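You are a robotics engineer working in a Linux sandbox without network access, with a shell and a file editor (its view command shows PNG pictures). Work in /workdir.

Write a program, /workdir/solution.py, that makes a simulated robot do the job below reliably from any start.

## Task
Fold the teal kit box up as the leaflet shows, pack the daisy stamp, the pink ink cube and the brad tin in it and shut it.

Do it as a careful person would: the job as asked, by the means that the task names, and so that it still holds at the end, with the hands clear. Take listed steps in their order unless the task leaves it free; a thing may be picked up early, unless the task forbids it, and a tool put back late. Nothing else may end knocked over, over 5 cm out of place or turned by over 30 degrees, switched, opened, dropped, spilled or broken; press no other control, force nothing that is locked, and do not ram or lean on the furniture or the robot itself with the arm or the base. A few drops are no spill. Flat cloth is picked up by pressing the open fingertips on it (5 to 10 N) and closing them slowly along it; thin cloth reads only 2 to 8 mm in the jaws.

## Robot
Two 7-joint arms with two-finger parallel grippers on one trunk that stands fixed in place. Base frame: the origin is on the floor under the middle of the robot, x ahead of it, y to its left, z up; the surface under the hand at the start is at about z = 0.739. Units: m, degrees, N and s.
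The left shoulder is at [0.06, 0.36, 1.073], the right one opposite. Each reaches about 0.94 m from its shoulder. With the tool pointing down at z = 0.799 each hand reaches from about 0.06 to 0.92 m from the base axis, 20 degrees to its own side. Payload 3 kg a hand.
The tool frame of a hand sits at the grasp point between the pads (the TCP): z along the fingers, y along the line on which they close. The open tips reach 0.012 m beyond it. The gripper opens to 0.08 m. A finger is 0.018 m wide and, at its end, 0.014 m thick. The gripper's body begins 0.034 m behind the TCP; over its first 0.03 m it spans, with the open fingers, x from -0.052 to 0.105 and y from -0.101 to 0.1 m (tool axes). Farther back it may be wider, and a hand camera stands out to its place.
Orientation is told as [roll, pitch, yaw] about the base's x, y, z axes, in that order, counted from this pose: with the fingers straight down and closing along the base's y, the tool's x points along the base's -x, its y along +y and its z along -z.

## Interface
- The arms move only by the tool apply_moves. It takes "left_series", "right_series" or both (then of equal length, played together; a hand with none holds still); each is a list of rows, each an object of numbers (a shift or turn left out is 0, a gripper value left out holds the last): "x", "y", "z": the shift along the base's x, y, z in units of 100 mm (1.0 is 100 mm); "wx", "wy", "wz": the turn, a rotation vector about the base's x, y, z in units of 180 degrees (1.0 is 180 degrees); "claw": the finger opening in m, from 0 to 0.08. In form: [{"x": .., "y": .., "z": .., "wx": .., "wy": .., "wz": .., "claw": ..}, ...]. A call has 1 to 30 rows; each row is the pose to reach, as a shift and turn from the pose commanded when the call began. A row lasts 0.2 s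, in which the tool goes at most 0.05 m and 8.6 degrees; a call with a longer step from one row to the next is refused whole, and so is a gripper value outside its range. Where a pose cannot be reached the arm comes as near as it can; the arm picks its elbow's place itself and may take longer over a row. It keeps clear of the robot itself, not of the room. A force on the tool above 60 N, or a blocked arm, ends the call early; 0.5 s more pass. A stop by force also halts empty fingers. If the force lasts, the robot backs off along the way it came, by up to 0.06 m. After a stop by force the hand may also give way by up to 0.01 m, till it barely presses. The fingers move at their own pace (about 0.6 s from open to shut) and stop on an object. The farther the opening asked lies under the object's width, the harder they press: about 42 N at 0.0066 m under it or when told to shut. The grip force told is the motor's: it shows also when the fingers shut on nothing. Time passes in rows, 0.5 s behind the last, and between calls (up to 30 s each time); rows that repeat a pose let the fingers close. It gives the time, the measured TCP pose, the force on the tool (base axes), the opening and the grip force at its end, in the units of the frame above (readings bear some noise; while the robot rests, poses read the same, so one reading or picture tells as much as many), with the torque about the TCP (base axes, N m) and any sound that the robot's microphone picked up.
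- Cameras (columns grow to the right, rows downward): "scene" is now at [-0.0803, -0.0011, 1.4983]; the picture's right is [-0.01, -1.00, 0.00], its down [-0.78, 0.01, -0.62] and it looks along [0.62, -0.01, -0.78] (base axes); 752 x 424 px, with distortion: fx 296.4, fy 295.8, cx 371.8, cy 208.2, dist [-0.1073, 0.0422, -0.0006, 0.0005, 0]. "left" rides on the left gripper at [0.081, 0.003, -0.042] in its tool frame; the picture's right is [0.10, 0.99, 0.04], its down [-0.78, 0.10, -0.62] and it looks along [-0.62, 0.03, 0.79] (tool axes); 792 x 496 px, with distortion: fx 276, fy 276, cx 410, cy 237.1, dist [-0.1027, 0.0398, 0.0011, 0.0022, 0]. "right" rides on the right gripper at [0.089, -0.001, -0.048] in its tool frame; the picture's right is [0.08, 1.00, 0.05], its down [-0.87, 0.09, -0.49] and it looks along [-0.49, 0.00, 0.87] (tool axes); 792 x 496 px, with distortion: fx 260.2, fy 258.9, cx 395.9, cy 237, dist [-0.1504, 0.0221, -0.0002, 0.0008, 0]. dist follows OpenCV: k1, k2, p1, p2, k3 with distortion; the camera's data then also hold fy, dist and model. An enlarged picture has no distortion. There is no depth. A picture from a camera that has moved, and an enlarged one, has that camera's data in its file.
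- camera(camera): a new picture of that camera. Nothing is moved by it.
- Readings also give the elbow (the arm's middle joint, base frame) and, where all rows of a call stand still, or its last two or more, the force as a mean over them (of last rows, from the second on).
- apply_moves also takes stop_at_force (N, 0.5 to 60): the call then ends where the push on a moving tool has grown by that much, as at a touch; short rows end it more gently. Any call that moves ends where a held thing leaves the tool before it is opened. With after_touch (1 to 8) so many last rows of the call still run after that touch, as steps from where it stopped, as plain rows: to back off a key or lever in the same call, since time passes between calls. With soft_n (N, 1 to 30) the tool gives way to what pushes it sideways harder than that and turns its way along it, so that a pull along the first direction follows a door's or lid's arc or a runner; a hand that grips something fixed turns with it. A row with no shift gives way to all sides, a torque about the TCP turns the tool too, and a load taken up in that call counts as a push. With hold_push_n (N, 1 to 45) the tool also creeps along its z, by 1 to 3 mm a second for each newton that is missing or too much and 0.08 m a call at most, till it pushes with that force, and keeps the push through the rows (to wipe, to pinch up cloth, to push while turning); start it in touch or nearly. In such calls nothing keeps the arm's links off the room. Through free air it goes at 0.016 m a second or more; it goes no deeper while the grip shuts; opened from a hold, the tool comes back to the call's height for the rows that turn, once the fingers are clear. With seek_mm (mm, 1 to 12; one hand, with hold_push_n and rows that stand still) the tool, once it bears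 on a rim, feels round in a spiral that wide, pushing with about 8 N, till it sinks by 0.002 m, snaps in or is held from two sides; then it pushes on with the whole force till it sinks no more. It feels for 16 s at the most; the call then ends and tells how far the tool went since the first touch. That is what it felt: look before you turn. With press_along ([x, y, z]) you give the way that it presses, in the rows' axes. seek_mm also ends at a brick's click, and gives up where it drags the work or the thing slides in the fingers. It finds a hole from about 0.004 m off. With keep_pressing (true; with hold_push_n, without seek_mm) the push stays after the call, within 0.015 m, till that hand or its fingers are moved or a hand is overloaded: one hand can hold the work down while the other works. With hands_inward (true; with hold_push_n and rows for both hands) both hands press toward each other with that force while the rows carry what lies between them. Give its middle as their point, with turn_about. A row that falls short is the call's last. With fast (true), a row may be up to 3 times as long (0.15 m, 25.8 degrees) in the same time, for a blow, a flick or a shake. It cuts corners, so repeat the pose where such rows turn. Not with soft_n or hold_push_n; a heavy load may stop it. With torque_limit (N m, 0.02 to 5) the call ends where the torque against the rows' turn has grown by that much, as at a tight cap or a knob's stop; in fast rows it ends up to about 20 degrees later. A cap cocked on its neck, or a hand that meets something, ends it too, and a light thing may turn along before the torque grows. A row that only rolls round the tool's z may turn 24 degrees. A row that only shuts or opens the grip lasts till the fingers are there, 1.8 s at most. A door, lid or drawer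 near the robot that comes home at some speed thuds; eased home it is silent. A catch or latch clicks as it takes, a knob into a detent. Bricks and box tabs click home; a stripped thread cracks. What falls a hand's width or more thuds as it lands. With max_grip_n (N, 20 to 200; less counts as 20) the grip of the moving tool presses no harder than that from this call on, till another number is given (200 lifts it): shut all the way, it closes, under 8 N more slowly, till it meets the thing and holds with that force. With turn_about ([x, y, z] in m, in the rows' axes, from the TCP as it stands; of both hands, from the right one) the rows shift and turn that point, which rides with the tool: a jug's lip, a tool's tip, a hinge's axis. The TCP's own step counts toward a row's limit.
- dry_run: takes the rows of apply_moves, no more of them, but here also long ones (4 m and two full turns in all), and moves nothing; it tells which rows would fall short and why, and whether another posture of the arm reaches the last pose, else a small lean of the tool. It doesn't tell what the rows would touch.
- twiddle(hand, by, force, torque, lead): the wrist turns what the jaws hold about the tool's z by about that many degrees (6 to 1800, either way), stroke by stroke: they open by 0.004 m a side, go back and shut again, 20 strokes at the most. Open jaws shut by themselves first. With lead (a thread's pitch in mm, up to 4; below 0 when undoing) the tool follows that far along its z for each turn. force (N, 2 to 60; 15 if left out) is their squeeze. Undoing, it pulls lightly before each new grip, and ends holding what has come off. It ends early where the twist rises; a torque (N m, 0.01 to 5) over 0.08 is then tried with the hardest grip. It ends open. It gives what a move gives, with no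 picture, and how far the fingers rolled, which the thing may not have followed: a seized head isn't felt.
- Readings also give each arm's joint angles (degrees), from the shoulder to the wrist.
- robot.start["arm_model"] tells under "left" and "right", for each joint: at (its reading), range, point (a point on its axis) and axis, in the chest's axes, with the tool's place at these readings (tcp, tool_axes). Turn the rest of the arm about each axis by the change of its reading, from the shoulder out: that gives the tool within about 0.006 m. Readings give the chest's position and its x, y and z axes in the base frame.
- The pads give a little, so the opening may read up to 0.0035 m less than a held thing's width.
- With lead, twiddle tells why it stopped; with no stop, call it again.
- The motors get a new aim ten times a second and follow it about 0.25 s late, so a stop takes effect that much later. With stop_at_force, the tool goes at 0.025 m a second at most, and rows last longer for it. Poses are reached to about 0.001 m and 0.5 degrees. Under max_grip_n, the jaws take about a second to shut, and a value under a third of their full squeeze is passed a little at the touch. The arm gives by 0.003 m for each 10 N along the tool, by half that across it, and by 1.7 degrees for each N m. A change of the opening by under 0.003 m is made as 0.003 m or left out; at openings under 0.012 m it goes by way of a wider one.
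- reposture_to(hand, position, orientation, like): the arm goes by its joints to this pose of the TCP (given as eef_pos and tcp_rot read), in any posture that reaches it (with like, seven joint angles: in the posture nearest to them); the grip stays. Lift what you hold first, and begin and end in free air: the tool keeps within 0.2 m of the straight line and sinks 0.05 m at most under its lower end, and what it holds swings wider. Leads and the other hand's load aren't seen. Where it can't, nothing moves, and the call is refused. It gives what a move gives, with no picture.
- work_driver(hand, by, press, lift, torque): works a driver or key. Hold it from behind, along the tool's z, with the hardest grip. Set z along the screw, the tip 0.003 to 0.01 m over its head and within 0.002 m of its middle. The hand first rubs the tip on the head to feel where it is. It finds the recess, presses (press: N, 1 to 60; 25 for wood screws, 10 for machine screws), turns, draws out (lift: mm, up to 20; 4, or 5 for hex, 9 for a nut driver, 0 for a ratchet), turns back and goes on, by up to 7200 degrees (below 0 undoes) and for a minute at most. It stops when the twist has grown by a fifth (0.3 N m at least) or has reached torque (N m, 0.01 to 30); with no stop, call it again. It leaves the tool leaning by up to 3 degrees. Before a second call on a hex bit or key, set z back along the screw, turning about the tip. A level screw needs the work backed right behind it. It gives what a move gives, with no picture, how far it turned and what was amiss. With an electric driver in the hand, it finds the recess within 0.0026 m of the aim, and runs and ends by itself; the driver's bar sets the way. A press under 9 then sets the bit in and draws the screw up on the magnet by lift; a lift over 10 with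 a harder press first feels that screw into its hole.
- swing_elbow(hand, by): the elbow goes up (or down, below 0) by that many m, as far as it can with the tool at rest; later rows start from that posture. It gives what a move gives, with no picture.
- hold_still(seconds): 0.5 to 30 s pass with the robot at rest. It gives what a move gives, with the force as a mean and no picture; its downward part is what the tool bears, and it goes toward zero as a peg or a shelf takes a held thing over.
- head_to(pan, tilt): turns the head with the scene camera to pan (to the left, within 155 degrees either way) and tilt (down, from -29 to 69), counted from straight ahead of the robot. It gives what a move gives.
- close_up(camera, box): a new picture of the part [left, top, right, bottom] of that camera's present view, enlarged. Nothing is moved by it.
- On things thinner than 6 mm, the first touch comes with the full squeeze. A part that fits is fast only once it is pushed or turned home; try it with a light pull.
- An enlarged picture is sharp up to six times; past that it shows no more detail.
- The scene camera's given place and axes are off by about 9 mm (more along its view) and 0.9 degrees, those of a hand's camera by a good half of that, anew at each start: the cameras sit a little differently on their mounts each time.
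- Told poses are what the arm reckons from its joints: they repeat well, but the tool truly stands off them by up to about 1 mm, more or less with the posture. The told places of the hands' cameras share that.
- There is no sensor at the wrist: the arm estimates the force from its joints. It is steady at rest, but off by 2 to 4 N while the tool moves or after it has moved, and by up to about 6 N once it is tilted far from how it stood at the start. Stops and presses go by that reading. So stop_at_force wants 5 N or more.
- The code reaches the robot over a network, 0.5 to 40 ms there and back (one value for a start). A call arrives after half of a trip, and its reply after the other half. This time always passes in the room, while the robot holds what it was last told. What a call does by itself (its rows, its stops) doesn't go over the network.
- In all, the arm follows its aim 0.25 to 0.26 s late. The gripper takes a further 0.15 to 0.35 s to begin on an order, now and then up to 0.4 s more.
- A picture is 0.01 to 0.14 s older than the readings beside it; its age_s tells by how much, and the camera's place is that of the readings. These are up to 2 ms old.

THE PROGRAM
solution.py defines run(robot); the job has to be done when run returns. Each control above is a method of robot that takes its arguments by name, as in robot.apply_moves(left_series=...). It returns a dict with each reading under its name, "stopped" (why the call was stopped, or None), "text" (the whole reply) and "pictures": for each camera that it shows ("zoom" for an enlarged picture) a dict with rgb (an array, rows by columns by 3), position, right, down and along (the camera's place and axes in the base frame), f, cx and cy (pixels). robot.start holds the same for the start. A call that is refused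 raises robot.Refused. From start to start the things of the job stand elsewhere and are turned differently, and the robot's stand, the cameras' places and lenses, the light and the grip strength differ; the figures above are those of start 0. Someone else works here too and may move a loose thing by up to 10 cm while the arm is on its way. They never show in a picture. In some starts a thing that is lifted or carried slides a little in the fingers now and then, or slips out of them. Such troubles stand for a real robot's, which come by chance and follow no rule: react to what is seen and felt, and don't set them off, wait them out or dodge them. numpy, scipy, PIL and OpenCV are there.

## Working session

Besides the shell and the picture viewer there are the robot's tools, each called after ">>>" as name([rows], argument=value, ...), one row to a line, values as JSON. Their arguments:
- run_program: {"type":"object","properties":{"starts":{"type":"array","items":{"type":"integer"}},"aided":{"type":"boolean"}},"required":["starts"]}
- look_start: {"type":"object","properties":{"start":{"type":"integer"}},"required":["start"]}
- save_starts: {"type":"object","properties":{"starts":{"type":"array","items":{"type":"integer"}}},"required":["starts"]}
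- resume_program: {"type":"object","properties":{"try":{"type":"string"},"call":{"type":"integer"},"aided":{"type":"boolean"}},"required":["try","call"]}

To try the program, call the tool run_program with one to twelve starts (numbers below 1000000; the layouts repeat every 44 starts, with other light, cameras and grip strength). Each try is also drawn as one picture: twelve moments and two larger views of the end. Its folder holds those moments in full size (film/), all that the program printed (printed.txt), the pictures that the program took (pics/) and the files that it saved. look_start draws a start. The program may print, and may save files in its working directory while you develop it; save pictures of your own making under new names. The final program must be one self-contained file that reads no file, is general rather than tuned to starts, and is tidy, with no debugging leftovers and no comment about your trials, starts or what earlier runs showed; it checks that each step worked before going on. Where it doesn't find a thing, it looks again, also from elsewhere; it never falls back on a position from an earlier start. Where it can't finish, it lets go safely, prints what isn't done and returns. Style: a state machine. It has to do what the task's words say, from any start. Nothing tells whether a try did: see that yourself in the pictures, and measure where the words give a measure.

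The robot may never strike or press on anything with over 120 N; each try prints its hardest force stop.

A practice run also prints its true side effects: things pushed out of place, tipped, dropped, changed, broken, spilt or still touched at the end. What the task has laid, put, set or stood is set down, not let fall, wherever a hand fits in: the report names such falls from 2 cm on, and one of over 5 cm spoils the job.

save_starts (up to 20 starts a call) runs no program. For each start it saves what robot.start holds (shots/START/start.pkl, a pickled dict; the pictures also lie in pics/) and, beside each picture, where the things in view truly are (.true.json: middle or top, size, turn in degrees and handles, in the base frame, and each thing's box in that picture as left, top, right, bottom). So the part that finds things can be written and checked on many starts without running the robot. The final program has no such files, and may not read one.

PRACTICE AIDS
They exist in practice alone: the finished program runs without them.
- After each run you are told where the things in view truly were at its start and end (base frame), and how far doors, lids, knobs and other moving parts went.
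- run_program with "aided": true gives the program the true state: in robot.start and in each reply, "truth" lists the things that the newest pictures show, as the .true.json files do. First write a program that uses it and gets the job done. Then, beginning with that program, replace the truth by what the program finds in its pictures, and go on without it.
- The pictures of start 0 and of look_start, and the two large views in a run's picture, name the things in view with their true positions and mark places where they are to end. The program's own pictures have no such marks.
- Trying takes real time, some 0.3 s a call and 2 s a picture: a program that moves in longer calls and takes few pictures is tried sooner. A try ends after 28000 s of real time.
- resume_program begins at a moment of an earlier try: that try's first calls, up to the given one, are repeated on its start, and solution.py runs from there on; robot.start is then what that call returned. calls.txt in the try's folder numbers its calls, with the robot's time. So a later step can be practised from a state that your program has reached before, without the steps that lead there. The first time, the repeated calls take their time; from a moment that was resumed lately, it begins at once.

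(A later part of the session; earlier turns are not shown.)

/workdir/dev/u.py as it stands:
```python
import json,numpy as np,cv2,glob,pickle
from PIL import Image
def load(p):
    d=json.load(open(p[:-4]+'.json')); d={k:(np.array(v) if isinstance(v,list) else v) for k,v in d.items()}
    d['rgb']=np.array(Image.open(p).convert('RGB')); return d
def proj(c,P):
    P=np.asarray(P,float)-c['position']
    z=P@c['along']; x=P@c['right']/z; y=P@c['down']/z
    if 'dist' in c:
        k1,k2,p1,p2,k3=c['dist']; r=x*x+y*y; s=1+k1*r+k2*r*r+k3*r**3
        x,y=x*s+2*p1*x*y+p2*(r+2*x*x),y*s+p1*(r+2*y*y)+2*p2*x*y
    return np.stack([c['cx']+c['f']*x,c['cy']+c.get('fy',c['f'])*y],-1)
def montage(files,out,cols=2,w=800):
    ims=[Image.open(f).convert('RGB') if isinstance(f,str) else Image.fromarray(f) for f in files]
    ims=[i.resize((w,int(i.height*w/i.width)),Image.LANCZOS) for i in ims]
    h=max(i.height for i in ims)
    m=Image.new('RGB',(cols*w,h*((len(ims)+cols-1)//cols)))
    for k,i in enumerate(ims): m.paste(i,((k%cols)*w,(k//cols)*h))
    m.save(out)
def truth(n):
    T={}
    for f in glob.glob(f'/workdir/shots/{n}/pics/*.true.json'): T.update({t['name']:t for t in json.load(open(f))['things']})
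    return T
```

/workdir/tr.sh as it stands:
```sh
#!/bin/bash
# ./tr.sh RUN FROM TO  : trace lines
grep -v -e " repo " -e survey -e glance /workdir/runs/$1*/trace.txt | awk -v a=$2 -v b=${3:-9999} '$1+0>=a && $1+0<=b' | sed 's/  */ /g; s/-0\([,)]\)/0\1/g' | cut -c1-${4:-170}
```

```bash
cd /workdir; ./tr.sh 055_start53532 228 262 260; tail -n +236 runs/055_start53532/joints.txt | head -24; cat dev/hook.py
```

```text
228 turn_e:1272 hold L(-92.2,191.5,17.0)F(-3,-3,23)g56 R(64.1,30.2,41.1)F(-2,1,0)g5 | 
229 turn_e:1273 R(45.3,69.9,44.8)F(-3,-1,0)g4 | RS=81 RBE=88 
230 turn_e:1274 R(45.3,70.1,44.3)F(-3,-1,0)g30 | 
231 turn_e:1275 R(49.2,69.2,93.9)F(-3,0,-1)g30 | 
243 lift_f:1283 R(108.4,0.3,139.0)F(-2,1,-1)g39 | 
244 lift_f:1283 hold R(108.3,0.3,139.1)F(-2,0,-1)g39 | 
246 lift_f:1283 R(92.0,0.8,34.8)F(-2,0,0)g39 | 
247 lift_f:1283 R(92.0,0.7,34.8)F(-2,0,0)g3 | box(1,-2,0) 
248 lift_f:1283 R(86.8,-26.2,34.6)F(-5,-1,-1)g3 | box(42,53,-62) 
249 lift_f:1283 R(91.4,0.3,34.6)F(-1,-5,-1)g40 | box(0,-1,0) 
250 lift_f:1283 R(100.8,-0.2,94.1)F(-1,-2,0)g40 | 
252 R(100.9,0.2,97.8)F(-2,-2,-1)g40 | ["right hand out of reach, approached as far as the arm can: row 1 (row 1: the arm would meet the robot's body; short by 0.007 m and 0.0 degrees)"]
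253 R(100.9,0.2,97.8)F(-2,-2,-1)g40 | ["right hand out of reach, approached as far as the arm can: row 1 (row 1: the arm would meet the robot's body; short by 0.029 m and 0.0 degrees)"]
254 R(100.9,0.2,97.8)F(-2,-2,-1)g40 | ["right hand out of reach, approached as far as the arm can: row 1 (row 1: the arm would meet the robot's body; short by 0.007 m and 0.0 degrees)"]
255 R(100.9,0.2,97.8)F(-2,-2,-1)g40 | ["right hand out of reach, approached as far as the arm can: row 1 (row 1: the arm would meet the robot's body; short by 0.029 m and 0.0 degrees)"]
256 R(100.9,0.2,97.8)F(-2,-2,-1)g40 | ["right hand out of reach, approached as far as the arm can: row 1 (row 1: the arm would meet the robot's body; short by 0.007 m and 0.0 degrees)"]
257 R(100.9,0.2,97.8)F(-2,-2,-1)g40 | ["right hand out of reach, approached as far as the arm can: row 1 (row 1: the arm would meet the robot's body; short by 0.029 m and 0.0 degrees)"]
258 R(100.9,0.2,97.8)F(-2,-2,-1)g40 | ["right hand out of reach, approached as far as the arm can: row 1 (row 1: the arm would meet the robot's body; short by 0.007 m and 0.0 degrees)"]
259 R(100.9,0.2,97.8)F(-2,-2,-1)g40 | ["right hand out of reach, approached as far as the arm can: row 1 (row 1: the arm would meet the robot's body; short by 0.029 m and 0.0 degrees)"]
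260 R(100.9,0.2,97.8)F(-2,-2,-1)g40 | ["right hand out of reach, approached as far as the arm can: row 1 (row 1: the arm would meet the robot's body; short by 0.007 m and 0.0 degrees)"]
261 R(100.9,0.2,97.8)F(-2,-2,-1)g40 | ["right hand out of reach, approached as far as the arm can: row 1 (row 1: the arm would meet the robot's body; short by 0.029 m and 0.0 degrees)"]
262 R(100.9,0.2,97.8)F(-2,-3,-1)g40 | ["right hand out of reach, approached as far as the arm can: row 1 (row 1: the arm would meet the robot's body; short by 0.007 m and 0.0 degrees)"]
282 [-127.0, 34.9, 117.8, 142.9, -35.4, 60.5, -35.0] [-88.6, 31.2, 79.6, 161.6, -79.9, 25.2, -55.2] 
283 [-127.0, 34.9, 117.8, 142.9, -35.4, 60.5, -35.0] [-88.6, 31.2, 79.6, 161.6, -79.9, 25.2, -55.2] 
284 [-127.0, 34.9, 117.8, 142.9, -35.4, 60.5, -35.0] [-88.6, 31.2, 79.6, 161.6, -79.9, 25.2, -55.2] 
285 [-127.0, 34.9, 117.8, 142.9, -35.4, 60.5, -35.0] [-88.6, 31.2, 79.6, 161.6, -79.9, 25.2, -55.2] 
286 [-127.0, 34.9, 117.8, 142.9, -35.4, 60.5, -35.0] [-88.6, 31.2, 79.6, 161.6, -79.9, 25.2, -55.2] 
287 [-127.0, 34.9, 117.8, 142.9, -35.4, 60.5, -35.0] [-88.6, 31.2, 79.6, 161.6, -79.9, 25.2, -55.2] 
288 [-127.0, 34.9, 117.8, 142.9, -35.4, 60.5, -35.0] [-88.6, 31.2, 79.6, 161.6, -79.9, 25.2, -55.2] 
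289 [-127.0, 34.9, 117.8, 142.9, -35.4, 60.5, -35.0] [-88.6, 31.2, 79.6, 161.6, -79.9, 25.2, -55.2] 
290 [-127.0, 34.9, 117.8, 142.9, -35.4, 60.5, -35.0] [-88.6, 31.2, 79.6, 161.6, -79.9, 25.2, -55.2] 
291 [-127.0, 34.9, 117.8, 142.9, -35.4, 60.5, -35.0] [-88.6, 31.2, 79.6, 161.6, -79.9, 25.2, -55.2] 
292 [-127.0, 34.9, 117.8, 142.9, -35.4, 60.5, -35.0] [-88.6, 31.2, 79.6, 161.6, -79.9, 25.2, -55.2] 
293 [-127.0, 34.9, 117.8, 142.9, -35.4, 60.5, -35.0] [-88.6, 31.2, 79.6, 161.6, -79.9, 25.2, -55.2] 
294 [-127.0, 34.9, 117.8, 142.9, -35.4, 60.5, -35.0] [-88.6, 31.2, 79.6, 161.6, -79.9, 25.2, -55.2] 
295 [-127.0, 34.9, 117.8, 142.9, -35.4, 60.5, -35.0] [-88.6, 31.2, 79.6, 161.6, -79.9, 25.2, -55.2] 
296 [-127.0, 34.9, 117.8, 142.9, -35.4, 60.5, -35.0] [-88.6, 31.2, 79.6, 161.6, -79.9, 25.2, -55.2] 
297 [-127.0, 34.9, 117.8, 142.9, -35.4, 60.5, -35.0] [-88.6, 31.2, 79.6, 161.6, -79.9, 25.2, -55.2] 
298 [-127.0, 34.9, 117.8, 142.9, -35.4, 60.5, -35.0] [-88.6, 31.2, 79.6, 161.6, -79.9, 25.2, -55.2] 
299 [-127.0, 34.9, 117.8, 142.9, -35.4, 60.5, -35.0] [-88.6, 31.2, 79.6, 161.6, -79.9, 25.2, -55.2] 


# ---- dev hook
import pickle, base64, traceback, time
SH={'right side':'RS','left side':'LS','right front ear':'RFE','left front ear':'LFE','right back ear':'RBE','left back ear':'LBE','front':'FW','top':'WT','inner':'IW','back':'BW','lid':'LID','right wing':'RW','left wing':'LW','flap':'FL'}
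TN={**{k:k for k in SH},'front':'front wall','top':'wall top','inner':'inner wall','back':'back wall','right wing':'right lid wing','left wing':'left lid wing','flap':'lid flap'}
class Quit(BaseException): pass
def say(*a,f='log.txt'): open(f,'a').write(' '.join(str(x) for x in a)+'\n')
def fv(v,d=1): return '('+','.join(f'{x:.{d}f}' for x in v)+')'
class Spy:
    def __init__(s,r):
        s._r=r; s.start=r.start; s.Refused=r.Refused; s.n=0; s.T={}; s.A={}; s.job=None; s.bx=''; s.take(r.start); s.k=0
    def take(s,r):
        for t in r.get('truth') or []:
            o=s.T.get(t['name']); s.T[t['name']]=t
            if o and t['name'] in GOODS and (length(np.subtract(o['centre'],t['centre']))>.003 or abs(o['tilt']-t['tilt'])>3):
                d=np.subtract(t['centre'],r.get('left_eef_pos',[0,0,0]))*1000
                say(s.n,' ',t['name'],fv(np.array(t['centre'])*1000,0),t['yaw'],f"t{t['tilt']}",'rel',fv(d,0),f='trace.txt' if length(d)<25 else 'log.txt')
    def true(s):
        b=s.T.get('teal kit box')
        if not b: return None
        B=flat_blank(b['centre'][0]*1000,b['centre'][1]*1000,s.job.box['z'],b['yaw'])
        for k in SH:
            if 'teal kit box '+TN[k] in s.T: B[k]=s.T['teal kit box '+TN[k]]['now']
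        if b['tilt']>4:
            B['tipped']=True; d=rz(B['yaw'])@[0,71.6*(1-cosd(b['tilt'])),0]; B['x']-=d[0]; B['y']-=d[1]
        return B
    def err(s):
        B=s.true(); b=s.job.box
        return np.r_[(rz(-b['yaw'])@[B['x']-b['x'],B['y']-b['y'],0])[:2],wrap(B['yaw']-b['yaw'])]
    def __getattr__(s,name):
        f=getattr(s._r,name)
        def call(**k):
            r=f(**k); s.n+=1; s.take(r)
            if name in('camera','close_up') or not s.job: return r
            st=[x for x in traceback.extract_stack() if x.name in vars(Job) or x.name in vars(Folder) or x.name in ('look_round','slide_blank','survey')]
            hs=[h for h in SIDE if h+'_series' in k or k.get('hand')==h] or [h for h in SIDE if r[h+'_eef_pos'][2]<.9]
            o,B=box_frame(s.job.box); tb=s.true(); a=bx=''
            if tb:
                A={v:round(tb[k]) for k,v in SH.items()}; a=' '.join(f'{k}={v}' for k,v in A.items() if abs(s.A.get(k,0)-v)>1)
                s.A.update({k:v for k,v in A.items() if abs(s.A.get(k,0)-v)>1}); bx='box'+fv(s.err(),0).replace('-0','0')+(f" t{s.T['teal kit box']['tilt']}" if s.T['teal kit box']['tilt'] else '')
                if bx==s.bx: bx=''
                else: s.bx=bx
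            snd=[l[:150] for l in r['text'].split('\n') if any(w in l for w in ('heard','short'))]
            say(s.n,*[r[h+'_joint angles'] for h in SIDE],k.get('like',''),f='joints.txt')
            say(s.n,f'{st[-1].name[:6]}:{st[-1].lineno}' if st else '',name[:4] if name!='apply_moves' else 'P' if 'hold_push_n' in k else '',
                *[h[0].upper()+fv(B.T@(np.array(r[h+'_eef_pos'])*1000-o))+'F'+fv(B.T@r[h+'_ft_force'],0)+f"g{r[h+'_finger_gap']*1000:.0f}" for h in hs],'|',a,bx,(r['stopped'] or '')[:100],snd or '',f='trace.txt')
            return r
        return call
_run,_states,_init,_survey,_glance,_all=run,steps_of,Bench.__init__,Bench.survey,Bench.glance,Bench.view_all_round
_View=View.__init__
def _view(s,camera,picture,mount): _View(s,camera,picture,mount); s.picture={**picture,'rgb':cv2.imencode('.png',np.asarray(picture['rgb'],np.uint8))[1]}
View.__init__=_view
def keep(tag,job,views,**k):
    spy.k+=1; pickle.dump(dict(pics=[(v.camera,v.picture) for v in views],mounts=job.mounts,box=dict(job.box),true=spy.true(),T=spy.T,**k),open(f'{tag}_{spy.n:03d}.pkl','wb'))
def init(s,robot):
    _init(s,robot); spy.job=s
    if BLOB:
        d=pickle.loads(base64.b64decode(BLOB)); spy.n=d.pop('n'); s.arms.clicks=d.pop('clicks',2*d.pop('locked',0)); s.arms.aim=d.pop('aim'); t=d.pop('table'); d.pop('wall',0); s.arms.wall=t['wall']; d['goods']={k:Found(*v) for k,v in d['goods'].items()}
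        s.table=Table.__new__(Table); vars(s.table).update(t); vars(s).update(d); s.overview=s.view('scene')
def report(s,tag,creases=()):
    B=spy.true(); b=s.box
    say(f'#{spy.n}',tag,fv([b[k] for k in PLACE],0) if tag!='glance' else '','err'+fv(spy.err()) if B else '',*[f"{SH[k]}={b[k]:.0f}"+(f"/{B[k]:.0f}" if B else '') for k in SH if k in creases or B and tag!='glance' and abs(B[k]-b[k])>6],f='log.txt' if tag!='glance' or B and np.abs(spy.err()).max()>2.5 else 'trace.txt')
    if B and OPT.get('cheat') and tag!='glance':
        if np.abs(spy.err()).max()>4 or B['tipped']!=b['tipped']: say('  CHEAT place'); b.update({k:B[k] for k in PLACE+('tipped',)})
        for k in SH:
            if abs(B[k]-b[k])>6: say('  CHEAT',k); b[k]=B[k]
def survey(s,*creases):
    spy.creases=creases
    try: _survey(s,*creases)
    except Setback as e:
        say('survey failed',e)
        if not OPT.get('cheat') or 'made out' not in str(e): raise
    report(s,'survey',creases)
def allround(s,*a):
    V=_all(s,*a); keep('cal' if a else 'sv',s,V,creases=vars(spy).get('creases',())); return V
_bview=Bench.view
def bview(s,camera): spy.view=_bview(s,camera); return spy.view
def glance(s,hand):
    b=dict(s.box)
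    try: _glance(s,hand)
    finally: keep('gl',s,[spy.view],before=b)
    report(s,'glance')
_find=find_good
def find_good(view,name,near,reach):
    f=_find(view,name,near,reach); t=spy.T.get(name); keep('gd',spy.job,[view],near=near,reach=reach); k=GOODS[name].turns
    say(f'#{spy.n} find',name,reach,f'{f.score:.2f}',*([fv(f.place[:2]-1000*np.array(t['centre'][:2])),round((f.yaw-t['yaw']+k/2)%k-k/2)] if t else [fv(f.place,0)]),f='trace.txt'); return f
Bench.__init__,Bench.survey,Bench.glance,Bench.view_all_round,Bench.view=init,survey,glance,allround,bview
def steps_of(job):
    def wrapd(name,action):
        def f():
            if name==OPT.get('until'): raise Quit()
            say(f"#{spy.n} {job.arms.reading['clock']:.0f}s == {name}"); say('==',name,f='trace.txt')
            if job.table:
                d={k:v for k,v in vars(job).items() if k not in('arms','overview')}
                d['goods']={k:tuple(v) for k,v in job.goods.items()}
                d.update(n=spy.n,clicks=job.arms.clicks,aim=job.arms.aim,table={k:v for k,v in vars(job.table).items() if k not in('view','grid','rgb','off_blank')})
                say(f'{spy.n}|{name}|'+base64.b64encode(pickle.dumps(d)).decode(),f='states.txt')
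            try: return action()
            except Setback as e:
                say(f'#{spy.n} SETBACK',e,[f'{x.name}:{x.lineno}' for x in traceback.extract_tb(e.__traceback__)][1:4])
                if OPT.get('strict'): raise Quit()
                raise
        return f
    return {n:s._replace(action=wrapd(n,s.action)) for n,s in _states(job).items()}
def run(robot):
    global spy
    spy=Spy(robot)
    try: _run(spy)
    except Quit: pass
    except Exception: say(traceback.format_exc())
    B=spy.true(); say(f"#{spy.n} END {spy.job.arms.reading['clock']:.0f}s",*([f'{v}={B[k]:.0f}' for k,v in SH.items()] if B else []))
_go=Bench.go
def go(s,hand,path,gap=None,**k):
    _go(s,hand,path,gap,**k); fr=traceback.extract_stack()[-2]; T=OPT.get('trip',{}); key=round(spy.start['left_eef_pos'][0],4)
    if key in T and T[key] and T[key][0]==fr.lineno: T[key].pop(0); raise Setback('TRIPPED')
Bench.go=go
if OPT.get('extra'): exec(OPT['extra'])
```

```bash
cd /workdir; awk '$1>=236 && $1<=253' runs/055_start53532/joints.txt; cat runs/055_start53532/log.txt | cut -c1-200| head -40; echo; cat runs/055_start377630/log.txt | cut -c1-200| head -60; awk '$1>=505 && $1<=521' runs/055_start377630/joints.txt
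```

```text
236 [-36.7, 26.9, 78.2, 124.0, -32.7, 54.8, -29.5] [-116.3, 31.6, 109.6, 144.4, -37.9, 53.7, -68.8] 
240 [-67.7, 26.1, 96.6, 135.6, -33.2, 52.6, -38.4] [-120.3, 33.8, 101.5, 139.3, -41.0, 56.1, -80.7] 
241 [-127.0, 34.8, 117.9, 142.9, -35.3, 60.5, -35.1] [-120.3, 33.8, 101.5, 139.3, -41.1, 56.0, -80.7] [-129.83911457519423, 32.27192845077249, 120.16247715452474, 143.28161151714164, -32.646255813462126, 58.84476866870247, -37.0]
242 [-127.0, 34.8, 117.8, 142.9, -35.4, 60.5, -35.1] [-117.5, 44.4, 109.2, 154.9, -42.5, 52.3, -153.6] [-119.41256287141238, 41.5421710351381, 111.16367319239096, 155.3721248376354, -39.5096732052271, 50.39709846566225, -155.5]
243 [-127.0, 34.8, 117.8, 142.9, -35.4, 60.4, -35.0] [-96.8, 32.2, 91.0, 156.9, -45.5, 33.7, -146.3] 
244 [-127.0, 34.8, 117.8, 142.9, -35.4, 60.5, -35.1] [-96.9, 32.2, 91.1, 157.0, -45.6, 33.6, -146.3] 
246 [-127.0, 34.9, 117.8, 142.9, -35.4, 60.5, -35.0] [-57.7, 34.0, 48.9, 150.9, -65.0, 17.9, -131.0] 
247 [-127.0, 34.9, 117.8, 142.9, -35.4, 60.5, -35.0] [-57.8, 34.0, 48.9, 150.9, -65.0, 17.9, -131.0] 
248 [-127.0, 34.9, 117.8, 142.9, -35.4, 60.5, -35.0] [-50.8, 28.5, 42.7, 152.8, -96.3, 13.1, -37.2] 
249 [-127.0, 34.9, 117.8, 142.9, -35.4, 60.5, -35.0] [-50.8, 28.5, 42.7, 152.8, -96.3, 13.1, -37.2] 
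250 [-127.0, 34.9, 117.8, 142.9, -35.4, 60.6, -35.0] [-87.0, 31.4, 77.9, 161.2, -81.2, 25.0, -54.3] 
251 [-127.0, 34.9, 117.8, 142.9, -35.4, 60.5, -35.0] [-88.6, 31.2, 79.6, 161.6, -79.9, 25.2, -55.3] 
252 [-127.0, 34.9, 117.8, 142.9, -35.4, 60.5, -35.0] [-88.6, 31.2, 79.6, 161.6, -79.9, 25.2, -55.2] 
253 [-127.0, 34.9, 117.8, 142.9, -35.4, 60.5, -35.0] [-88.6, 31.2, 79.6, 161.6, -79.9, 25.2, -55.2] 
#0 0s == find the box
#48 survey (455,-224,171) err(0.1,0.0,0.0)
#48 75s == raise the left side
#67 survey (426,-256,-140) err(0.8,-0.1,-0.1)
#86 survey (433,-196,-88) err(0.6,-1.3,-0.7)
#97 SETBACK stopped in row 2 (right hand): the force on the tool passed its limit at 60 N (the readings are from after the stop); the commanded pose is now the measured one ['raise_side:1248', 'crease
#108 survey (433,-196,-88) err(0.6,-1.4,-0.7) LS=0/0
#108 169s == raise the left side
#138 survey (434,-198,-88) err(0.0,-0.8,-0.5) LS=80/80
#138 226s == raise the right side
#168 survey (435,-198,-88) err(0.5,-1.5,-0.6) RS=81/82
#168 285s == turn the left ears in
#204 survey (435,-198,-89) err(0.1,-1.5,-0.5) LS=81/80 LFE=87/86 LBE=87/87
#204 361s == turn the right ears in
#240 survey (435,-198,-88) err(0.6,-0.9,-0.5) RS=81/81 RFE=88/87 RBE=87/87
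#240 436s == lift the front edge
survey failed a pose was out of reach
#251 SETBACK a pose was out of reach ['lift_front:1283', 'drag_to:1128', 'survey:1662']
#299 END 493s RS=81 LS=80 RFE=87 LFE=86 RBE=87 LBE=87 FW=0 WT=0 IW=-0 BW=-0 LID=0 RW=0 LW=0 FL=0

#0 0s == find the box
#47 survey (446,-275,171) err(1.5,-0.4,0.5)
#47 74s == raise the left side
#66 survey (431,-313,-146) err(1.0,-0.5,-0.0)
#75 SETBACK stopped in row 18 (right hand): the force on the tool passed its limit at 64 N (the readings are from after the stop); the commanded pose is now the measured one ['raise_side:1247', 'slide
#86 survey (425,-324,-122) err(0.7,-1.3,0.2) LS=-0/0
#86 134s == raise the left side
#95 SETBACK stopped in row 23 (right hand): the force on the tool passed its limit at 66 N (the readings are from after the stop); the commanded pose is now the measured one ['raise_side:1247', 'slide
#106 survey (408,-336,-98) err(0.3,-1.2,-0.4) LS=-1/-0
#106 161s == raise the left side
#115 SETBACK stopped in row 11 (right hand): the force on the tool passed its limit at 66 N (the readings are from after the stop); the commanded pose is now the measured one ['raise_side:1247', 'slid
#126 survey (413,-341,-89) err(0.7,-1.9,0.1) LS=-0/-0
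#126 187s == raise the left side
#144 survey (416,-345,-83) err(-0.0,-1.2,-0.2)
#162 survey (416,-345,-82) err(0.5,-1.2,-0.1)
#180 survey (415,-345,-81) err(0.6,-1.5,0.4)
#198 survey (415,-345,-81) err(-0.3,-1.3,0.2)
#216 survey (415,-345,-81) err(-0.2,-1.1,0.1)
#234 survey (415,-345,-81) err(-0.4,-2.0,-0.0)
#234 SETBACK the blank would not slide into place ['raise_side:1247', 'slide_blank:1089']
#242 survey (415,-345,-81) err(-0.3,-2.2,-0.0) LS=-0/-0
#242 316s == raise the left side
#260 survey (415,-345,-81) err(-0.3,-2.1,-0.1)
#278 survey (415,-345,-81) err(-0.2,-2.0,-0.2)
#296 survey (415,-345,-81) err(-0.1,-1.9,-0.3)
#314 survey (415,-345,-81) err(-0.2,-2.0,-0.3)
#332 survey (415,-345,-81) err(-0.2,-1.9,-0.3)
#350 survey (415,-345,-81) err(-0.2,-1.8,-0.4)
#350 SETBACK the blank would not slide into place ['raise_side:1247', 'slide_blank:1089']
#358 survey (415,-345,-81) err(-0.1,-1.7,-0.4) LS=-0/0
#358 443s == raise the left side
#376 survey (415,-345,-81) err(-0.2,-1.7,-0.4)
#406 survey (416,-346,-81) err(0.4,-1.7,-0.2) LS=79/80
#406 519s == raise the right side
#436 survey (416,-347,-81) err(-0.2,-2.1,-0.1) RS=80/81
#436 577s == turn the left ears in
#472 survey (416,-347,-81) err(-0.4,-2.1,-0.1) LS=80/80 LFE=87/87 LBE=86/86
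#472 653s == turn the right ears in
#508 survey (417,-348,-81) err(-0.2,-2.2,-0.2) RS=81/81 RFE=87/87 RBE=86/85
#508 731s == lift the front edge
survey failed a pose was out of reach
#519 SETBACK a pose was out of reach ['lift_front:1283', 'drag_to:1128', 'survey:1662']
#559 END 782s RS=81 LS=80 RFE=87 LFE=86 RBE=85 LBE=86 FW=0 WT=0 IW=-0 BW=-0 LID=0 RW=0 LW=-0 FL=0
508 [-33.7, 23.2, 77.5, 124.5, -28.5, 53.7, -29.5] [-123.3, 32.3, 91.7, 130.8, -39.3, 57.2, -97.5] 
509 [-127.6, 35.3, 118.7, 142.7, -35.3, 61.0, -35.0] [-123.3, 32.2, 91.8, 130.9, -39.3, 57.1, -97.4] [-130.42904750053728, 32.359720925245014, 121.01013514646884, 142.9745135673632, -32.18782772627842, 59.446787753974576, -37.25]
510 [-127.5, 35.3, 118.7, 142.7, -35.3, 61.0, -35.0] [-129.1, 44.8, 103.6, 147.0, -41.6, 59.7, -181.8] [-130.36751621249923, 41.68374264225859, 104.61109311198561, 147.40191055610632, -38.724754327550635, 57.52263460686618, -183.75]
511 [-127.5, 35.3, 118.7, 142.7, -35.4, 61.0, -35.0] [-115.5, 38.6, 89.8, 152.6, -47.1, 44.4, -173.9] 
512 [-127.5, 35.3, 118.7, 142.7, -35.3, 61.0, -35.0] [-115.7, 38.6, 89.8, 152.6, -47.1, 44.4, -174.0] 
514 [-127.5, 35.3, 118.7, 142.7, -35.4, 61.0, -35.0] [-89.0, 40.2, 58.4, 149.6, -63.8, 30.1, -162.8] 
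515 [-127.5, 35.3, 118.7, 142.7, -35.3, 61.0, -35.0] [-89.0, 40.2, 58.4, 149.6, -63.9, 30.1, -162.7] 
516 [-127.5, 35.3, 118.6, 142.7, -35.4, 61.1, -34.9] [-67.5, 38.0, 59.2, 154.0, -100.4, 28.3, -17.8] 
517 [-127.5, 35.3, 118.6, 142.7, -35.4, 61.1, -34.9] [-67.5, 38.0, 59.1, 154.0, -100.4, 28.3, -17.8] 
518 [-127.4, 35.3, 118.6, 142.7, -35.4, 61.1, -34.9] [-86.5, 26.3, 80.4, 161.6, -80.6, 23.3, -31.5] 
519 [-127.5, 35.3, 118.6, 142.7, -35.4, 61.1, -34.9] [-86.2, 26.3, 80.2, 161.5, -80.7, 23.3, -31.3] 
520 [-127.5, 35.3, 118.6, 142.7, -35.4, 61.1, -34.9] [-86.8, 26.3, 80.8, 161.6, -80.3, 23.4, -31.6] 
521 [-127.5, 35.3, 118.6, 142.7, -35.4, 61.1, -34.9] [-86.7, 26.3, 80.8, 161.6, -80.3, 23.3, -31.6] 
```

```bash
cd /workdir; cat dev/mock2.py; ls runs/055_start53532 | head -50; ls runs/055_start53532/film
```

```text
"""ideal-perception dry run of the real program: python3 dev/mock2.py [plan] N..."""
import sys; sys.path.insert(0,'/workdir/dev')
import mock as M, numpy as np, pickle, glob, traceback
from u import truth
G={}; exec(compile(''.join(open(f).read() for f in sorted(glob.glob('/workdir/src/*.py'))),'solution','exec'),G)
ROOMS=pickle.load(open('/workdir/dev/rooms.pkl','rb')); PLAN='plan' in sys.argv
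def ik(s,q,p,R,n=10):
    q=q.copy(); mid=s.rng.mean(1); half=(s.rng[:,1]-s.rng[:,0])/2
    for i in range(n):
        p1,R1,P,A=s.fk(q); e=np.r_[p-p1,.3*M.Rot.from_matrix(R@R1.T).as_rotvec()]
        if np.linalg.norm(e)<2e-4: break
        J=np.r_[np.cross(A,p1-P).T,.3*A.T]; Ji=J.T@np.linalg.inv(J@J.T+1e-4*np.eye(6))
        stuck=(np.abs(q-mid)>half-.01)&((Ji@e)*(q-mid)>0); J=J*~stuck; Ji=J.T@np.linalg.inv(J@J.T+1e-4*np.eye(6))
        d=Ji@e+(np.eye(7)-Ji@J)@(-.1*((q-mid)/half)**31)*(i<2); q=np.clip(q+d*min(1,.4/np.abs(d).max()),s.rng[:,0],s.rng[:,1])
    return q,np.linalg.norm(e)*1000
M.Arm.ik=ik
class Mock(M.Mock):
    def play(s,rows):
        s.n+=1; W=s.worst; where='>'.join(f'{f.name[:9]}:{f.lineno}' for f in traceback.extract_stack() if f.filename=='solution' and (f.name in vars(G['Job']) or f.name in vars(G['Folder']) or f.name in vars(G['Bench'])) and f.name!='go')
        def note(k,v,t): W[k]=min(W.get(k,(1e9,'')),(round(float(v)),t+' '+where))
        for i,row in enumerate(rows):
            for h,(p,R,g) in row.items():
                s.cmd[h]=(p,R); s.g[h]=s.g[h] if g is None else max(g,.007)
                if PLAN: continue
                s.q[h],e=s.arm[h].ik(s.q[h],p,R); note('err',-e,h)
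                m=np.degrees(np.minimum(s.q[h]-s.arm[h].rng[:,0],s.arm[h].rng[:,1]-s.q[h])); note('joint',m.min(),f'{h[0]}J{m.argmin()+1}')
            if PLAN or (len(rows)-1-i)%5: continue
            sh={h:M.shape(s.arm[h],s.q[h],s.g[h]) for h in s.arm}
            if np.linalg.norm(sh['left'][1]-sh['right'][1])<380: note('clear',*M.clear(sh['left'],sh['right'],False)); note('link',*M.clear(sh['left'],sh['right'],True))
            for h in sh:
                for n,pts,r in sh[h][0]:
                    if n not in('f1','f2'): note('low',pts[:,2].min()-r-s.z,h[0]+n)
                    note('elbw' if n in('elb','up','fore') else 'wall',G['inside_by'](pts[:,:2]@[1,1j],[s.room['end']]).min()-r+45,h[0]+n)
                    lo=pts[pts[:,2]-r<s.z+250]
                    if len(lo): note('leaf',(G['inside_by'](lo[:,:2]@[1,1j],[s.room['leaflet']])+.25*(lo[:,2]-s.z)).min()-r,h[0]+n)
        s.t+=.2*len(rows)+.5
        if 'v' in sys.argv and not PLAN: print(where[-28:],*[h[0]+str(np.round(1000*s.cmd[h][0]).astype(int))+str(np.degrees(s.q[h]).astype(int)) for h in rows[0]])
        return s.read()
    def apply_moves(s,**k):
        r=M.Mock.apply_moves(s,**k)
        if 'hold_push_n' in k:
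            for h in s.arm:
                if h+'_series' in k: r[h+'_ft_force']=[0,0,k['hold_push_n']]; r[h+'_eef_pos'][2]-=.003; s.cmd[h]=(s.cmd[h][0]-[0,0,.003+.00033*k['hold_push_n']],s.cmd[h][1]); r['text']='heard: click, click'
        return r
    def reposture_to(s,hand,position,orientation,like):
        R=M.Rot.from_euler('xyz',orientation,degrees=True).as_matrix()@M.R0; s.q[hand]=np.radians(like); s.t+=2
        return s.play([{hand:(np.array(position),R,None)}])
ONLY=[a[1:] for a in sys.argv if a[0]=='=']
LIM=dict(err=-1,joint=8,clear=10,link=24,low=10,wall=25,elbw=60,leaf=10)
for n in [int(a) for a in sys.argv[1:] if a.isdigit()]:
    m=Mock(n); m.room=ROOMS[n]; job=G['Job'](m); job.box=dict(m.room['box']); T=job.table=G['Table'].__new__(G['Table']); vars(T).update(m.room); T.things=[T.board]; T.wall=(T.end[0],T.end[1]+30); job.arms.wall=T.wall
    job.glance=lambda h:None; job.feel=lambda h,p:job.go(h,p)*0; job.close_up=job.view=lambda *a:None; job.survey=lambda *a:job.view_all_round()
    def catch(*a,f=job.catch_edge):
        try: f(*a)
        except G['Setback']: pass
        return 0
    job.catch_edge=catch; out=[]; way=T.way_to
    def way_to(site,box,sh):
        P=way(site,box,sh); p=P[-1] if len(P) else np.array([box[k] for k in('x','y','yaw')]); pl=G['placed']; fp=G['footprint'](box)
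        t=f"({p[0]:.0f},{p[1]:.0f},{p[2]:.0f})"; r=max(np.abs(pl(w,p)-sh[h][:2]@[1,1j]).max() for h,w in site.wrists.items())
        c=T.clearance(pl(np.r_[fp,site.sweep],p)).min(); su=G['inside_by'](pl(site.support,p),[T.front,T.end]).min(); pc=T.clearance(pl(fp,P[2:])).min() if len(P)>2 else 99
        t+=f'r{r:.0f}'*int(r>735)+f'c{c:.0f}'*int(c<18)+f's{su:.0f}'*int(su<10)+f'p{pc:.0f}'*int(pc<8)
        if not out or out[-1].split(')')[0]!=t.split(')')[0]: out.append(t)
        return P
    T.way_to=way_to; bad=[]; m.worst={}; job.survey()
    for name,st in G['steps_of'](job).items():
        if 'find' in name or 'pack' in name: continue
        m.worst={}; PLAN='plan' in sys.argv or bool(ONLY) and not any(o in name for o in ONLY)
        try: st.action(); job.survey()
        except G['Setback'] as e: bad.append(f'   {name} SETBACK {e}')
        bad+=[f'   {name}: {k} {v[0]} {v[1]}' for k,v in m.worst.items() if v[0]<LIM[k]]
    if bad or not ONLY: print(n,*out,'' if PLAN else f'calls {m.n} t {m.t:.0f}'); [print(b) for b in bad]
cal_024.pkl
cal_032.pkl
cal_040.pkl
calls.txt
film
film.png
gl_054.pkl
gl_073.pkl
gl_090.pkl
gl_112.pkl
gl_121.pkl
gl_142.pkl
gl_151.pkl
gl_176.pkl
gl_188.pkl
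gl_212.pkl
gl_224.pkl
gl_245.pkl
joints.txt
log.txt
pics
printed.txt
solution.py
states.txt
sv_048.pkl
sv_067.pkl
sv_086.pkl
sv_108.pkl
sv_138.pkl
sv_168.pkl
sv_204.pkl
sv_240.pkl
trace.txt
00_0s.png
01_21s.png
02_49s.png
03_66s.png
04_93s.png
05_116s.png
06_152s.png
07_196s.png
08_255s.png
09_307s.png
10_393s.png
11_493s.png
```

View /workdir/runs/055_start377630/film.png

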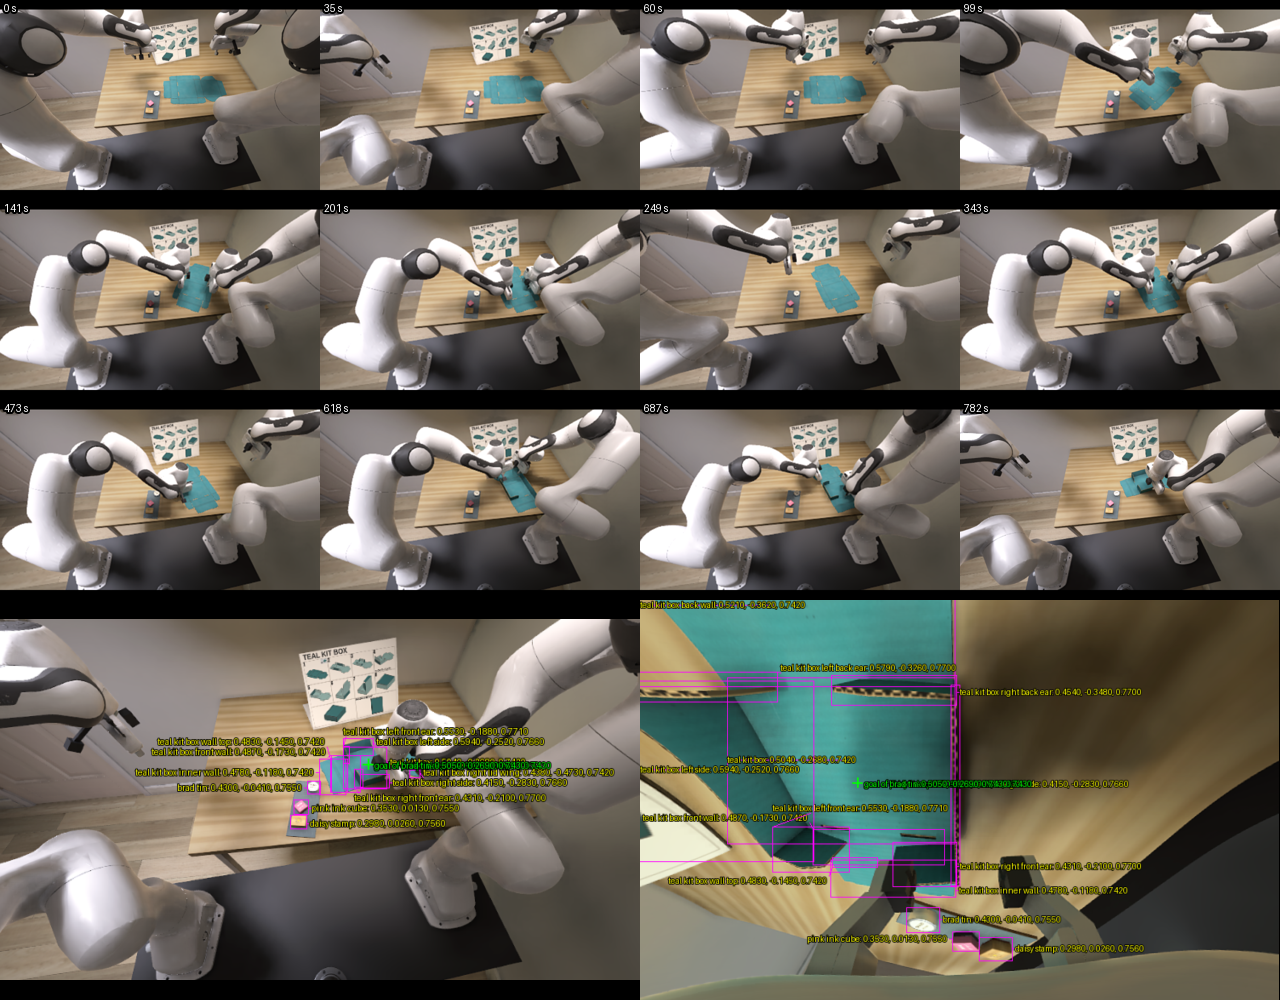

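```bash
cd /workdir; ./tr.sh 055_start377630 66 145 200 | grep -v "^#"; awk '$1==74 || $1==75|| $1==94 || $1==95 || $1==114 || $1==115' runs/055_start377630/joints.txt; ./tr.sh 055_start53532 88 99 200
```

```text
68 slide_:1083 L(-85.1,-44.2,81.2)F(1,0,1)g0 | 
70 slide_:1083 R(86.0,44.2,80.8)F(1,1,1)g0 | 
71 slide_:1084 hold L(-85.2,-44.3,80.2)F(1,2,0)g0 R(85.9,44.2,80.8)F(2,1,0)g0 | 
73 slide_:1086 L(-85.4,-44.4,19.5)F(2,1,0)g0 R(85.9,44.0,18.7)F(2,0,0)g0 | 
74 slide_:1086 L(-85.3,-44.6,16.2)F(2,-5,15)g0 R(85.7,43.9,15.3)F(3,1,18)g0 | 
75 slide_:1087 L(-30.8,-80.5,16.2)F(1,1,2)g0 R(70.0,84.0,15.6)F(3,1,2)g0 | box(12,5,24) stopped in row 18 (right hand): the force on the tool passed its limit at 64 N (the readings are fro 
76 R(70.7,85.5,64.9)F(1,0,-1)g0 | 
77 L(-32.4,-82.2,65.8)F(1,2,-1)g0 | 
78 L(-63.2,-127.6,214.6)F(2,1,1)g0 R(101.1,131.5,214.3)F(2,1,0)g0 | 
88 slide_:1083 L(-94.1,-18.6,80.9)F(1,0,2)g0 | 
90 slide_:1083 R(94.3,18.4,80.8)F(2,0,0)g0 | 
91 slide_:1084 hold L(-94.1,-18.6,80.5)F(2,0,1)g0 R(94.4,18.3,80.8)F(2,1,0)g0 | 
93 slide_:1086 L(-94.7,-18.3,19.1)F(0,0,2)g0 R(94.1,18.8,19.7)F(1,-1,-1)g0 | 
94 slide_:1086 L(-94.5,-18.6,15.8)F(-1,-3,12)g0 R(94.5,18.2,15.5)F(3,-1,17)g0 | 
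95 slide_:1087 L(-52.4,-71.6,16.6)F(2,0,1)g0 R(97.7,48.4,15.9)F(1,0,0)g10 | box(20,-10,24) stopped in row 23 (right hand): the force on the tool passed its limit at 66 N (the readings are fro 
96 R(99.9,50.2,64.9)F(2,1,-1)g0 | box(20,-9,24) 
97 L(-54.7,-73.4,66.0)F(2,1,1)g0 | 
98 L(-101.1,-103.4,214.4)F(1,-1,0)g0 R(146.3,79.8,214.9)F(1,-2,0)g0 | 
108 slide_:1083 L(-96.2,1.7,80.5)F(-2,1,1)g0 | 
110 slide_:1083 R(95.7,-1.9,80.6)F(2,-1,0)g0 | 
111 slide_:1084 hold L(-96.6,1.9,80.6)F(3,-2,1)g0 R(95.8,-1.9,80.6)F(2,-1,-1)g0 | 
113 slide_:1086 L(-96.1,1.8,19.8)F(2,0,2)g0 R(95.8,-1.9,19.5)F(2,-1,2)g0 | 
114 slide_:1086 L(-96.1,1.8,15.9)F(-2,-2,14)g0 R(96.2,-2.4,15.2)F(4,-2,17)g0 | 
115 slide_:1087 L(-90.0,-8.6,16.2)F(1,1,1)g0 R(100.6,20.1,15.8)F(3,-2,1)g10 | box(6,5,9) stopped in row 11 (right hand): the force on the tool passed its limit at 66 N (the readings are fro 
116 L(-92.6,-9.6,66.4)F(2,1,-1)g0 | box(6,4,9) 
117 R(102.3,20.3,65.2)F(2,0,-1)g0 | 
118 L(-147.0,-17.8,214.7)F(0,2,0)g0 R(157.3,27.4,214.5)F(2,-1,0)g0 | 
128 slide_:1083 L(-95.5,8.8,80.4)F(0,0,2)g0 | 
130 slide_:1083 R(95.6,-8.8,80.4)F(0,-1,0)g0 | 
131 slide_:1084 hold L(-95.7,8.9,80.4)F(0,-1,0)g0 R(95.7,-8.8,80.3)F(0,-1,0)g0 | 
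133 slide_:1086 L(-96.0,9.3,19.3)F(1,0,1)g0 R(95.7,-9.3,19.0)F(1,-1,0)g0 | 
134 slide_:1086 L(-95.9,9.6,16.0)F(-3,-2,13)g0 R(95.7,-9.2,15.4)F(1,-2,15)g0 | box(1,-1,0) 
135 slide_:1087 L(-92.6,0.6,16.0)F(-2,9,10)g0 R(99.4,5.7,15.5)F(1,-10,18)g0 | box(4,2,6) 
74 [21.4, 66.5, 42.8, 80.5, -45.9, 48.9, -43.7] [-34.0, 21.3, 9.1, 159.7, -63.4, -2.8, -23.6] 
75 [26.1, 57.6, 36.6, 93.9, -45.9, 38.4, -1.1] [-59.6, 26.7, 34.1, 153.4, -54.7, 12.4, -67.6] 
94 [22.1, 65.5, 42.6, 82.8, -47.4, 47.2, -33.3] [-68.5, 28.5, 37.6, 155.6, -78.5, 11.6, -25.0] 
95 [28.6, 57.4, 36.0, 93.7, -45.9, 38.4, 4.6] [-75.9, 33.0, 46.0, 151.8, -67.4, 20.7, -65.8] 
114 [25.5, 61.3, 39.1, 88.6, -45.8, 42.2, -16.8] [-78.4, 32.3, 44.8, 154.6, -77.3, 17.4, -41.9] 
115 [28.4, 59.4, 36.4, 89.7, -44.6, 40.7, -4.1] [-79.5, 35.0, 48.1, 151.3, -71.1, 22.5, -58.4] 
88 crease:1227 L(-157.9,0.1,86.6)F(-1,0,0)g0 | 
89 crease:1228 hold L(-157.9,0.1,86.6)F(-1,0,0)g0 | 
91 crease:1229 L(-157.5,-0.2,15.1)F(-1,-2,0)g0 | 
92 crease:1229 L(-157.7,0.0,12.2)F(-4,-3,8)g0 | 
93 crease:1230 L(-179.9,-0.3,86.7)F(-1,-1,-3)g0 | 
95 crease:1231 R(21.2,-0.3,93.6)F(-2,2,0)g60 | 
96 crease:1231 R(21.1,0.1,18.7)F(-2,2,0)g60 | 
97 crease:1231 P R(21.4,0.1,16.7)F(-1,1,-1)g60 | stopped in row 2 (right hand): the force on the tool passed its limit at 60 N (the readings are from 
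98 L(-179.7,-0.4,137.2)F(-2,-1,-2)g0 | 
99 R(25.7,0.0,66.4)F(-2,0,0)g60 | 
```

```bash
cd /workdir; for r in runs/04[4-9]* runs/05*; do grep "robot's body" $r/trace.txt 2>/dev/null | awk '{print $1, $2}' | while read n w; do echo "$(basename $r) $w $(awk -v n=$n '$1==n' $r/joints.txt | cut -d']' -f1,2)"; done | awk '{k=int($(NF-3)/3)" "int($(NF-2)/6); if(!(k in s)){s[k]=1; print}}'; done | cut -c1-170 | head -40; echo; for r in runs/05[2-5]*; do echo -n "$(basename $r | cut -c1-3,10-): "; grep "slide_" $r/trace.txt | grep "L(.*R(" | grep -o "box([^)]*)" | tr '\n' ' '; echo; done; sed -n 1,200p dev/mock.py | grep -n "def shape" -A32
```

```text
053_start9 crease:1199 166 [-24.1, 47.9, 62.4, 125.8, -62.4, 48.1, 66.2] [37.4, 24.9, -1.3, 145.9, 76.8, 7.1, -116.1
053_start9 crease:1199 190 [-24.5, 48.3, 62.7, 125.9, -63.1, 48.0, 66.6] [95.0, 44.4, -55.2, 145.2, 96.9, 39.4, -119.0
053_start9 crease:1199 262 [-23.7, 47.4, 62.0, 125.8, -62.0, 47.5, 66.0] [42.2, 25.0, -5.9, 145.6, 79.5, 9.0, -117.8
054_start359508 turn_e:1251 206 [7.0, 61.5, 35.0, 89.2, -32.9, 30.6, -35.4] [-119.3, 23.9, 106.2, 173.6, -41.9, 20.9, -154.2
054_start359508 turn_e:1251 223 [7.1, 61.4, 34.9, 89.2, -32.7, 30.6, -35.3] [-119.0, 24.0, 105.2, 173.7, -42.4, 20.6, -155.8
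054_start368729 turn_e:1251 208 [5.0, 66.6, 38.8, 80.4, -30.5, 40.6, -59.7] [-100.5, 19.5, 108.3, 173.6, -45.3, 11.3, -112.2
055_start377630 survey:1027 519 [-127.5, 35.3, 118.6, 142.7, -35.4, 61.1, -34.9] [-86.2, 26.3, 80.2, 161.5, -80.7, 23.3, -31.3
055_start53532 survey:1027 251 [-127.0, 34.9, 117.8, 142.9, -35.4, 60.5, -35.0] [-88.6, 31.2, 79.6, 161.6, -79.9, 25.2, -55.3

0520: box(-128,63,-48) box(-5,0,-5) 
05212: box(1,0,-1) box(46,27,-10) 
05219: box(-5,6,8) box(-18,33,27) 
05245: box(74,-111,51) box(0,-15,8) 
05248: box(-69,-71,0) 
0525: box(49,15,50) box(-1,-1,0) box(-3,-19,54) box(0,0,0) box(0,2,14) 
05250: box(44,-3,-11) 
05261: box(-6,-48,-8) 
05264: box(36,4,48) box(-32,-86,32) 
05275: box(-64,-47,22) 
0530: box(-42,1,-47) box(-126,64,-49) box(-8,-2,-5) 
05312: box(46,27,-10) 
05313: box(5,-7,55) box(6,14,30) 
05315: box(0,0,0) box(-36,13,19) box(-17,28,46) box(-42,-32,45) box(-50,-34,51) box(-4,-4,9) 
05316: box(53,-24,24) box(77,-12,48) box(15,7,31) box(27,17,48) box(-2,-35,46) box(-3,-38,52) box(0,-6,8) 
05318: box(49,-98,3) box(-8,-80,22) box(-12,-79,22) box(-2,-6,4) 
0532: box(39,-14,27) box(53,-3,46) box(-1,-61,38) box(-5,-80,54) box(-8,-8,11) 
05323: box(0,-1,0) box(-8,96,6) box(25,111,44) box(29,114,49) box(4,-50,42) box(2,-62,55) box(-15,-6,25) box(-1,-2,1) 
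0533: box(2,24,-1) 
05348: box(-14,-114,0) box(-72,-70,-1) 
0538: box(-1,1,0) box(40,-38,33) box(63,-53,54) box(-1,-27,47) box(-4,-29,55) 
0539: box(38,13,29) box(51,22,47) box(29,13,31) box(41,26,49) box(-65,-68,26) box(-4,-2,1) 
054163670: box(36,31,31) box(53,46,53) box(-33,-27,36) 
054226586: box(-25,12,-1) 
054355955: box(1,0,0) box(-22,-53,52) box(-25,-55,56) box(-10,4,14) 
054359508: box(7,21,27) box(20,34,47) box(-36,-38,46) box(-41,-41,51) box(-1,-4,3) 
054368729: box(44,14,33) box(58,27,52) box(-1,0,0) box(33,14,38) box(44,25,54) box(-2,1,0) box(-91,-57,16) 
05442266: box(54,36,21) box(77,53,50) box(-71,-40,30) 
054517375: box(-6,118,0) box(29,134,37) box(39,144,50) box(-11,-58,43) box(-17,-69,54) box(-23,-1,25) 
054536483: box(32,15,27) box(43,25,41) box(4,-49,26) box(2,-61,34) 
054671775: box(56,0,22) box(74,12,45) box(14,-32,38) box(16,-37,48) box(2,-9,11) 
054676758: box(-25,62,-4) 
05475225: box(-65,55,10) 
054764657: box(-34,5,-37) 
0551089: box(0,-1,-1) box(46,11,26) box(63,18,44) box(33,-5,28) box(44,5,45) box(-48,-28,42) box(-51,-30,45) box(-2,-3,4) 
055116619: box(-40,23,12) box(-4,2,2) 
055210357: box(19,103,5) box(54,124,46) box(-10,49,53) box(-46,7,53) box(0,0,0) box(-6,-3,2) 
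05532024: box(30,3,36) box(42,15,52) box(-18,-49,41) 
055377630: box(-5,28,22) box(11,40,43) box(12,5,24) box(20,-10,24) box(6,5,9) box(1,-1,0) box(4,2,6) box(1,-1,1) 
055460932: box(-33,-85,3) 
05553532: box(10,23,28) box(25,36,49) box(-39,-38,48) box(-43,-40,51) 
055538459: box(-62,-45,23) 
055678447: box(26,-43,32) box(30,-52,40) box(3,-8,6) box(0,-1,1) 
055699753: box(-2,-1,0) box(-108,-25,-6) box(-149,-4,-50) box(-152,2,-55) box(-36,12,-39) box(-47,24,-55) box(-39,81,-39) box(-52,122,-56) 
055827737: box(43,17,33) box(57,29,53) box(36,16,37) box(46,26,53) box(-90,-58,17) 
055845998: box(-2,0,0) box(26,-58,32) box(40,-92,56) box(-11,-20,19) 
31:def shape(arm,q,g):
32-    p,R,P,A=arm.fk(q); p=p*1000;P=P*1000; S=[]
33-    for n,(c,h) in boxes(g).items(): S.append((n,bpts(np.array(c),np.array(h))@R.T+p,0))
34-    seg=lambda a,b:np.linspace(a,b,10)
35-    S+=[('l7',seg(p-R[:,2]*125,p-R[:,2]*250),47),('l6',seg(P[5],p-R[:,2]*207),52),('fore',seg(P[5],P[5]-(P[5]-P[3])@A[4]*A[4]),58),('up',seg(P[1],P[1]+((P[3]-P[1])@A[2])*A[2]),60),('elb',seg(P[3]-65*A[3],P[3]+65*A[3]),60)]
36-    a5=A[5]*arm.side
37-    S.append(('l5',seg(P[5]+a5*80,P[5]+a5*70-.4*((P[5]-P[3])@A[4])*A[4]),45))
38-    return S,p,R,g
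39-def clear(a,b,links=None):
40-    best=(1e9,'')
41-    for (S,_,_,_),(T,p,R,g),fl in ((a,b,0),(b,a,1)):
42-        for n,pts,r in S:
43-            if links is not None and bool(r)!=links: continue
44-            L=(pts-p)@R
45-            for m,(c,h) in boxes(g).items():
46-                d=np.abs(L-c)-h; d=(np.linalg.norm(np.maximum(d,0),axis=1)+np.minimum(d.max(1),0)).min()-r
47-                best=min(best,(d,f'{m}/{n}' if fl else f'{n}/{m}'))
48-            if r and not fl:
49-                for m,qs,r2 in T:
50-                    if r2: best=min(best,(np.linalg.norm(pts[:,None]-qs,axis=2).min()-r-r2,f'{n}/{m}'))
51-    return best
52-exec(open('/workdir/dev/box.py').read())
53-def cardpts(A):
54-    G=fold(A); out={}
55-    for n,(_,_,_,o) in PANELS.items():
56-        o=np.array(o,float); p=np.concatenate([np.linspace(a,b,int(np.linalg.norm(a-b)/3)+2) for a,b in zip(o,np.roll(o,-1,0))])
57-        c=o.mean(0); p=np.concatenate([c+(p[::k]-c)*f for f,k in ((1,1),(.8,2),(.6,3),(.4,4),(.2,8))])
58-        out[n]=np.c_[p,0*p[:,0]]@G[n][0].T+G[n][1]
59-    return out
60-def cardclear(A,p,R,g,fingers=False):
61-    best=(1e9,'')
62-    for n,pts in cardpts(A).items():
63-        L=(pts-p)@R
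```

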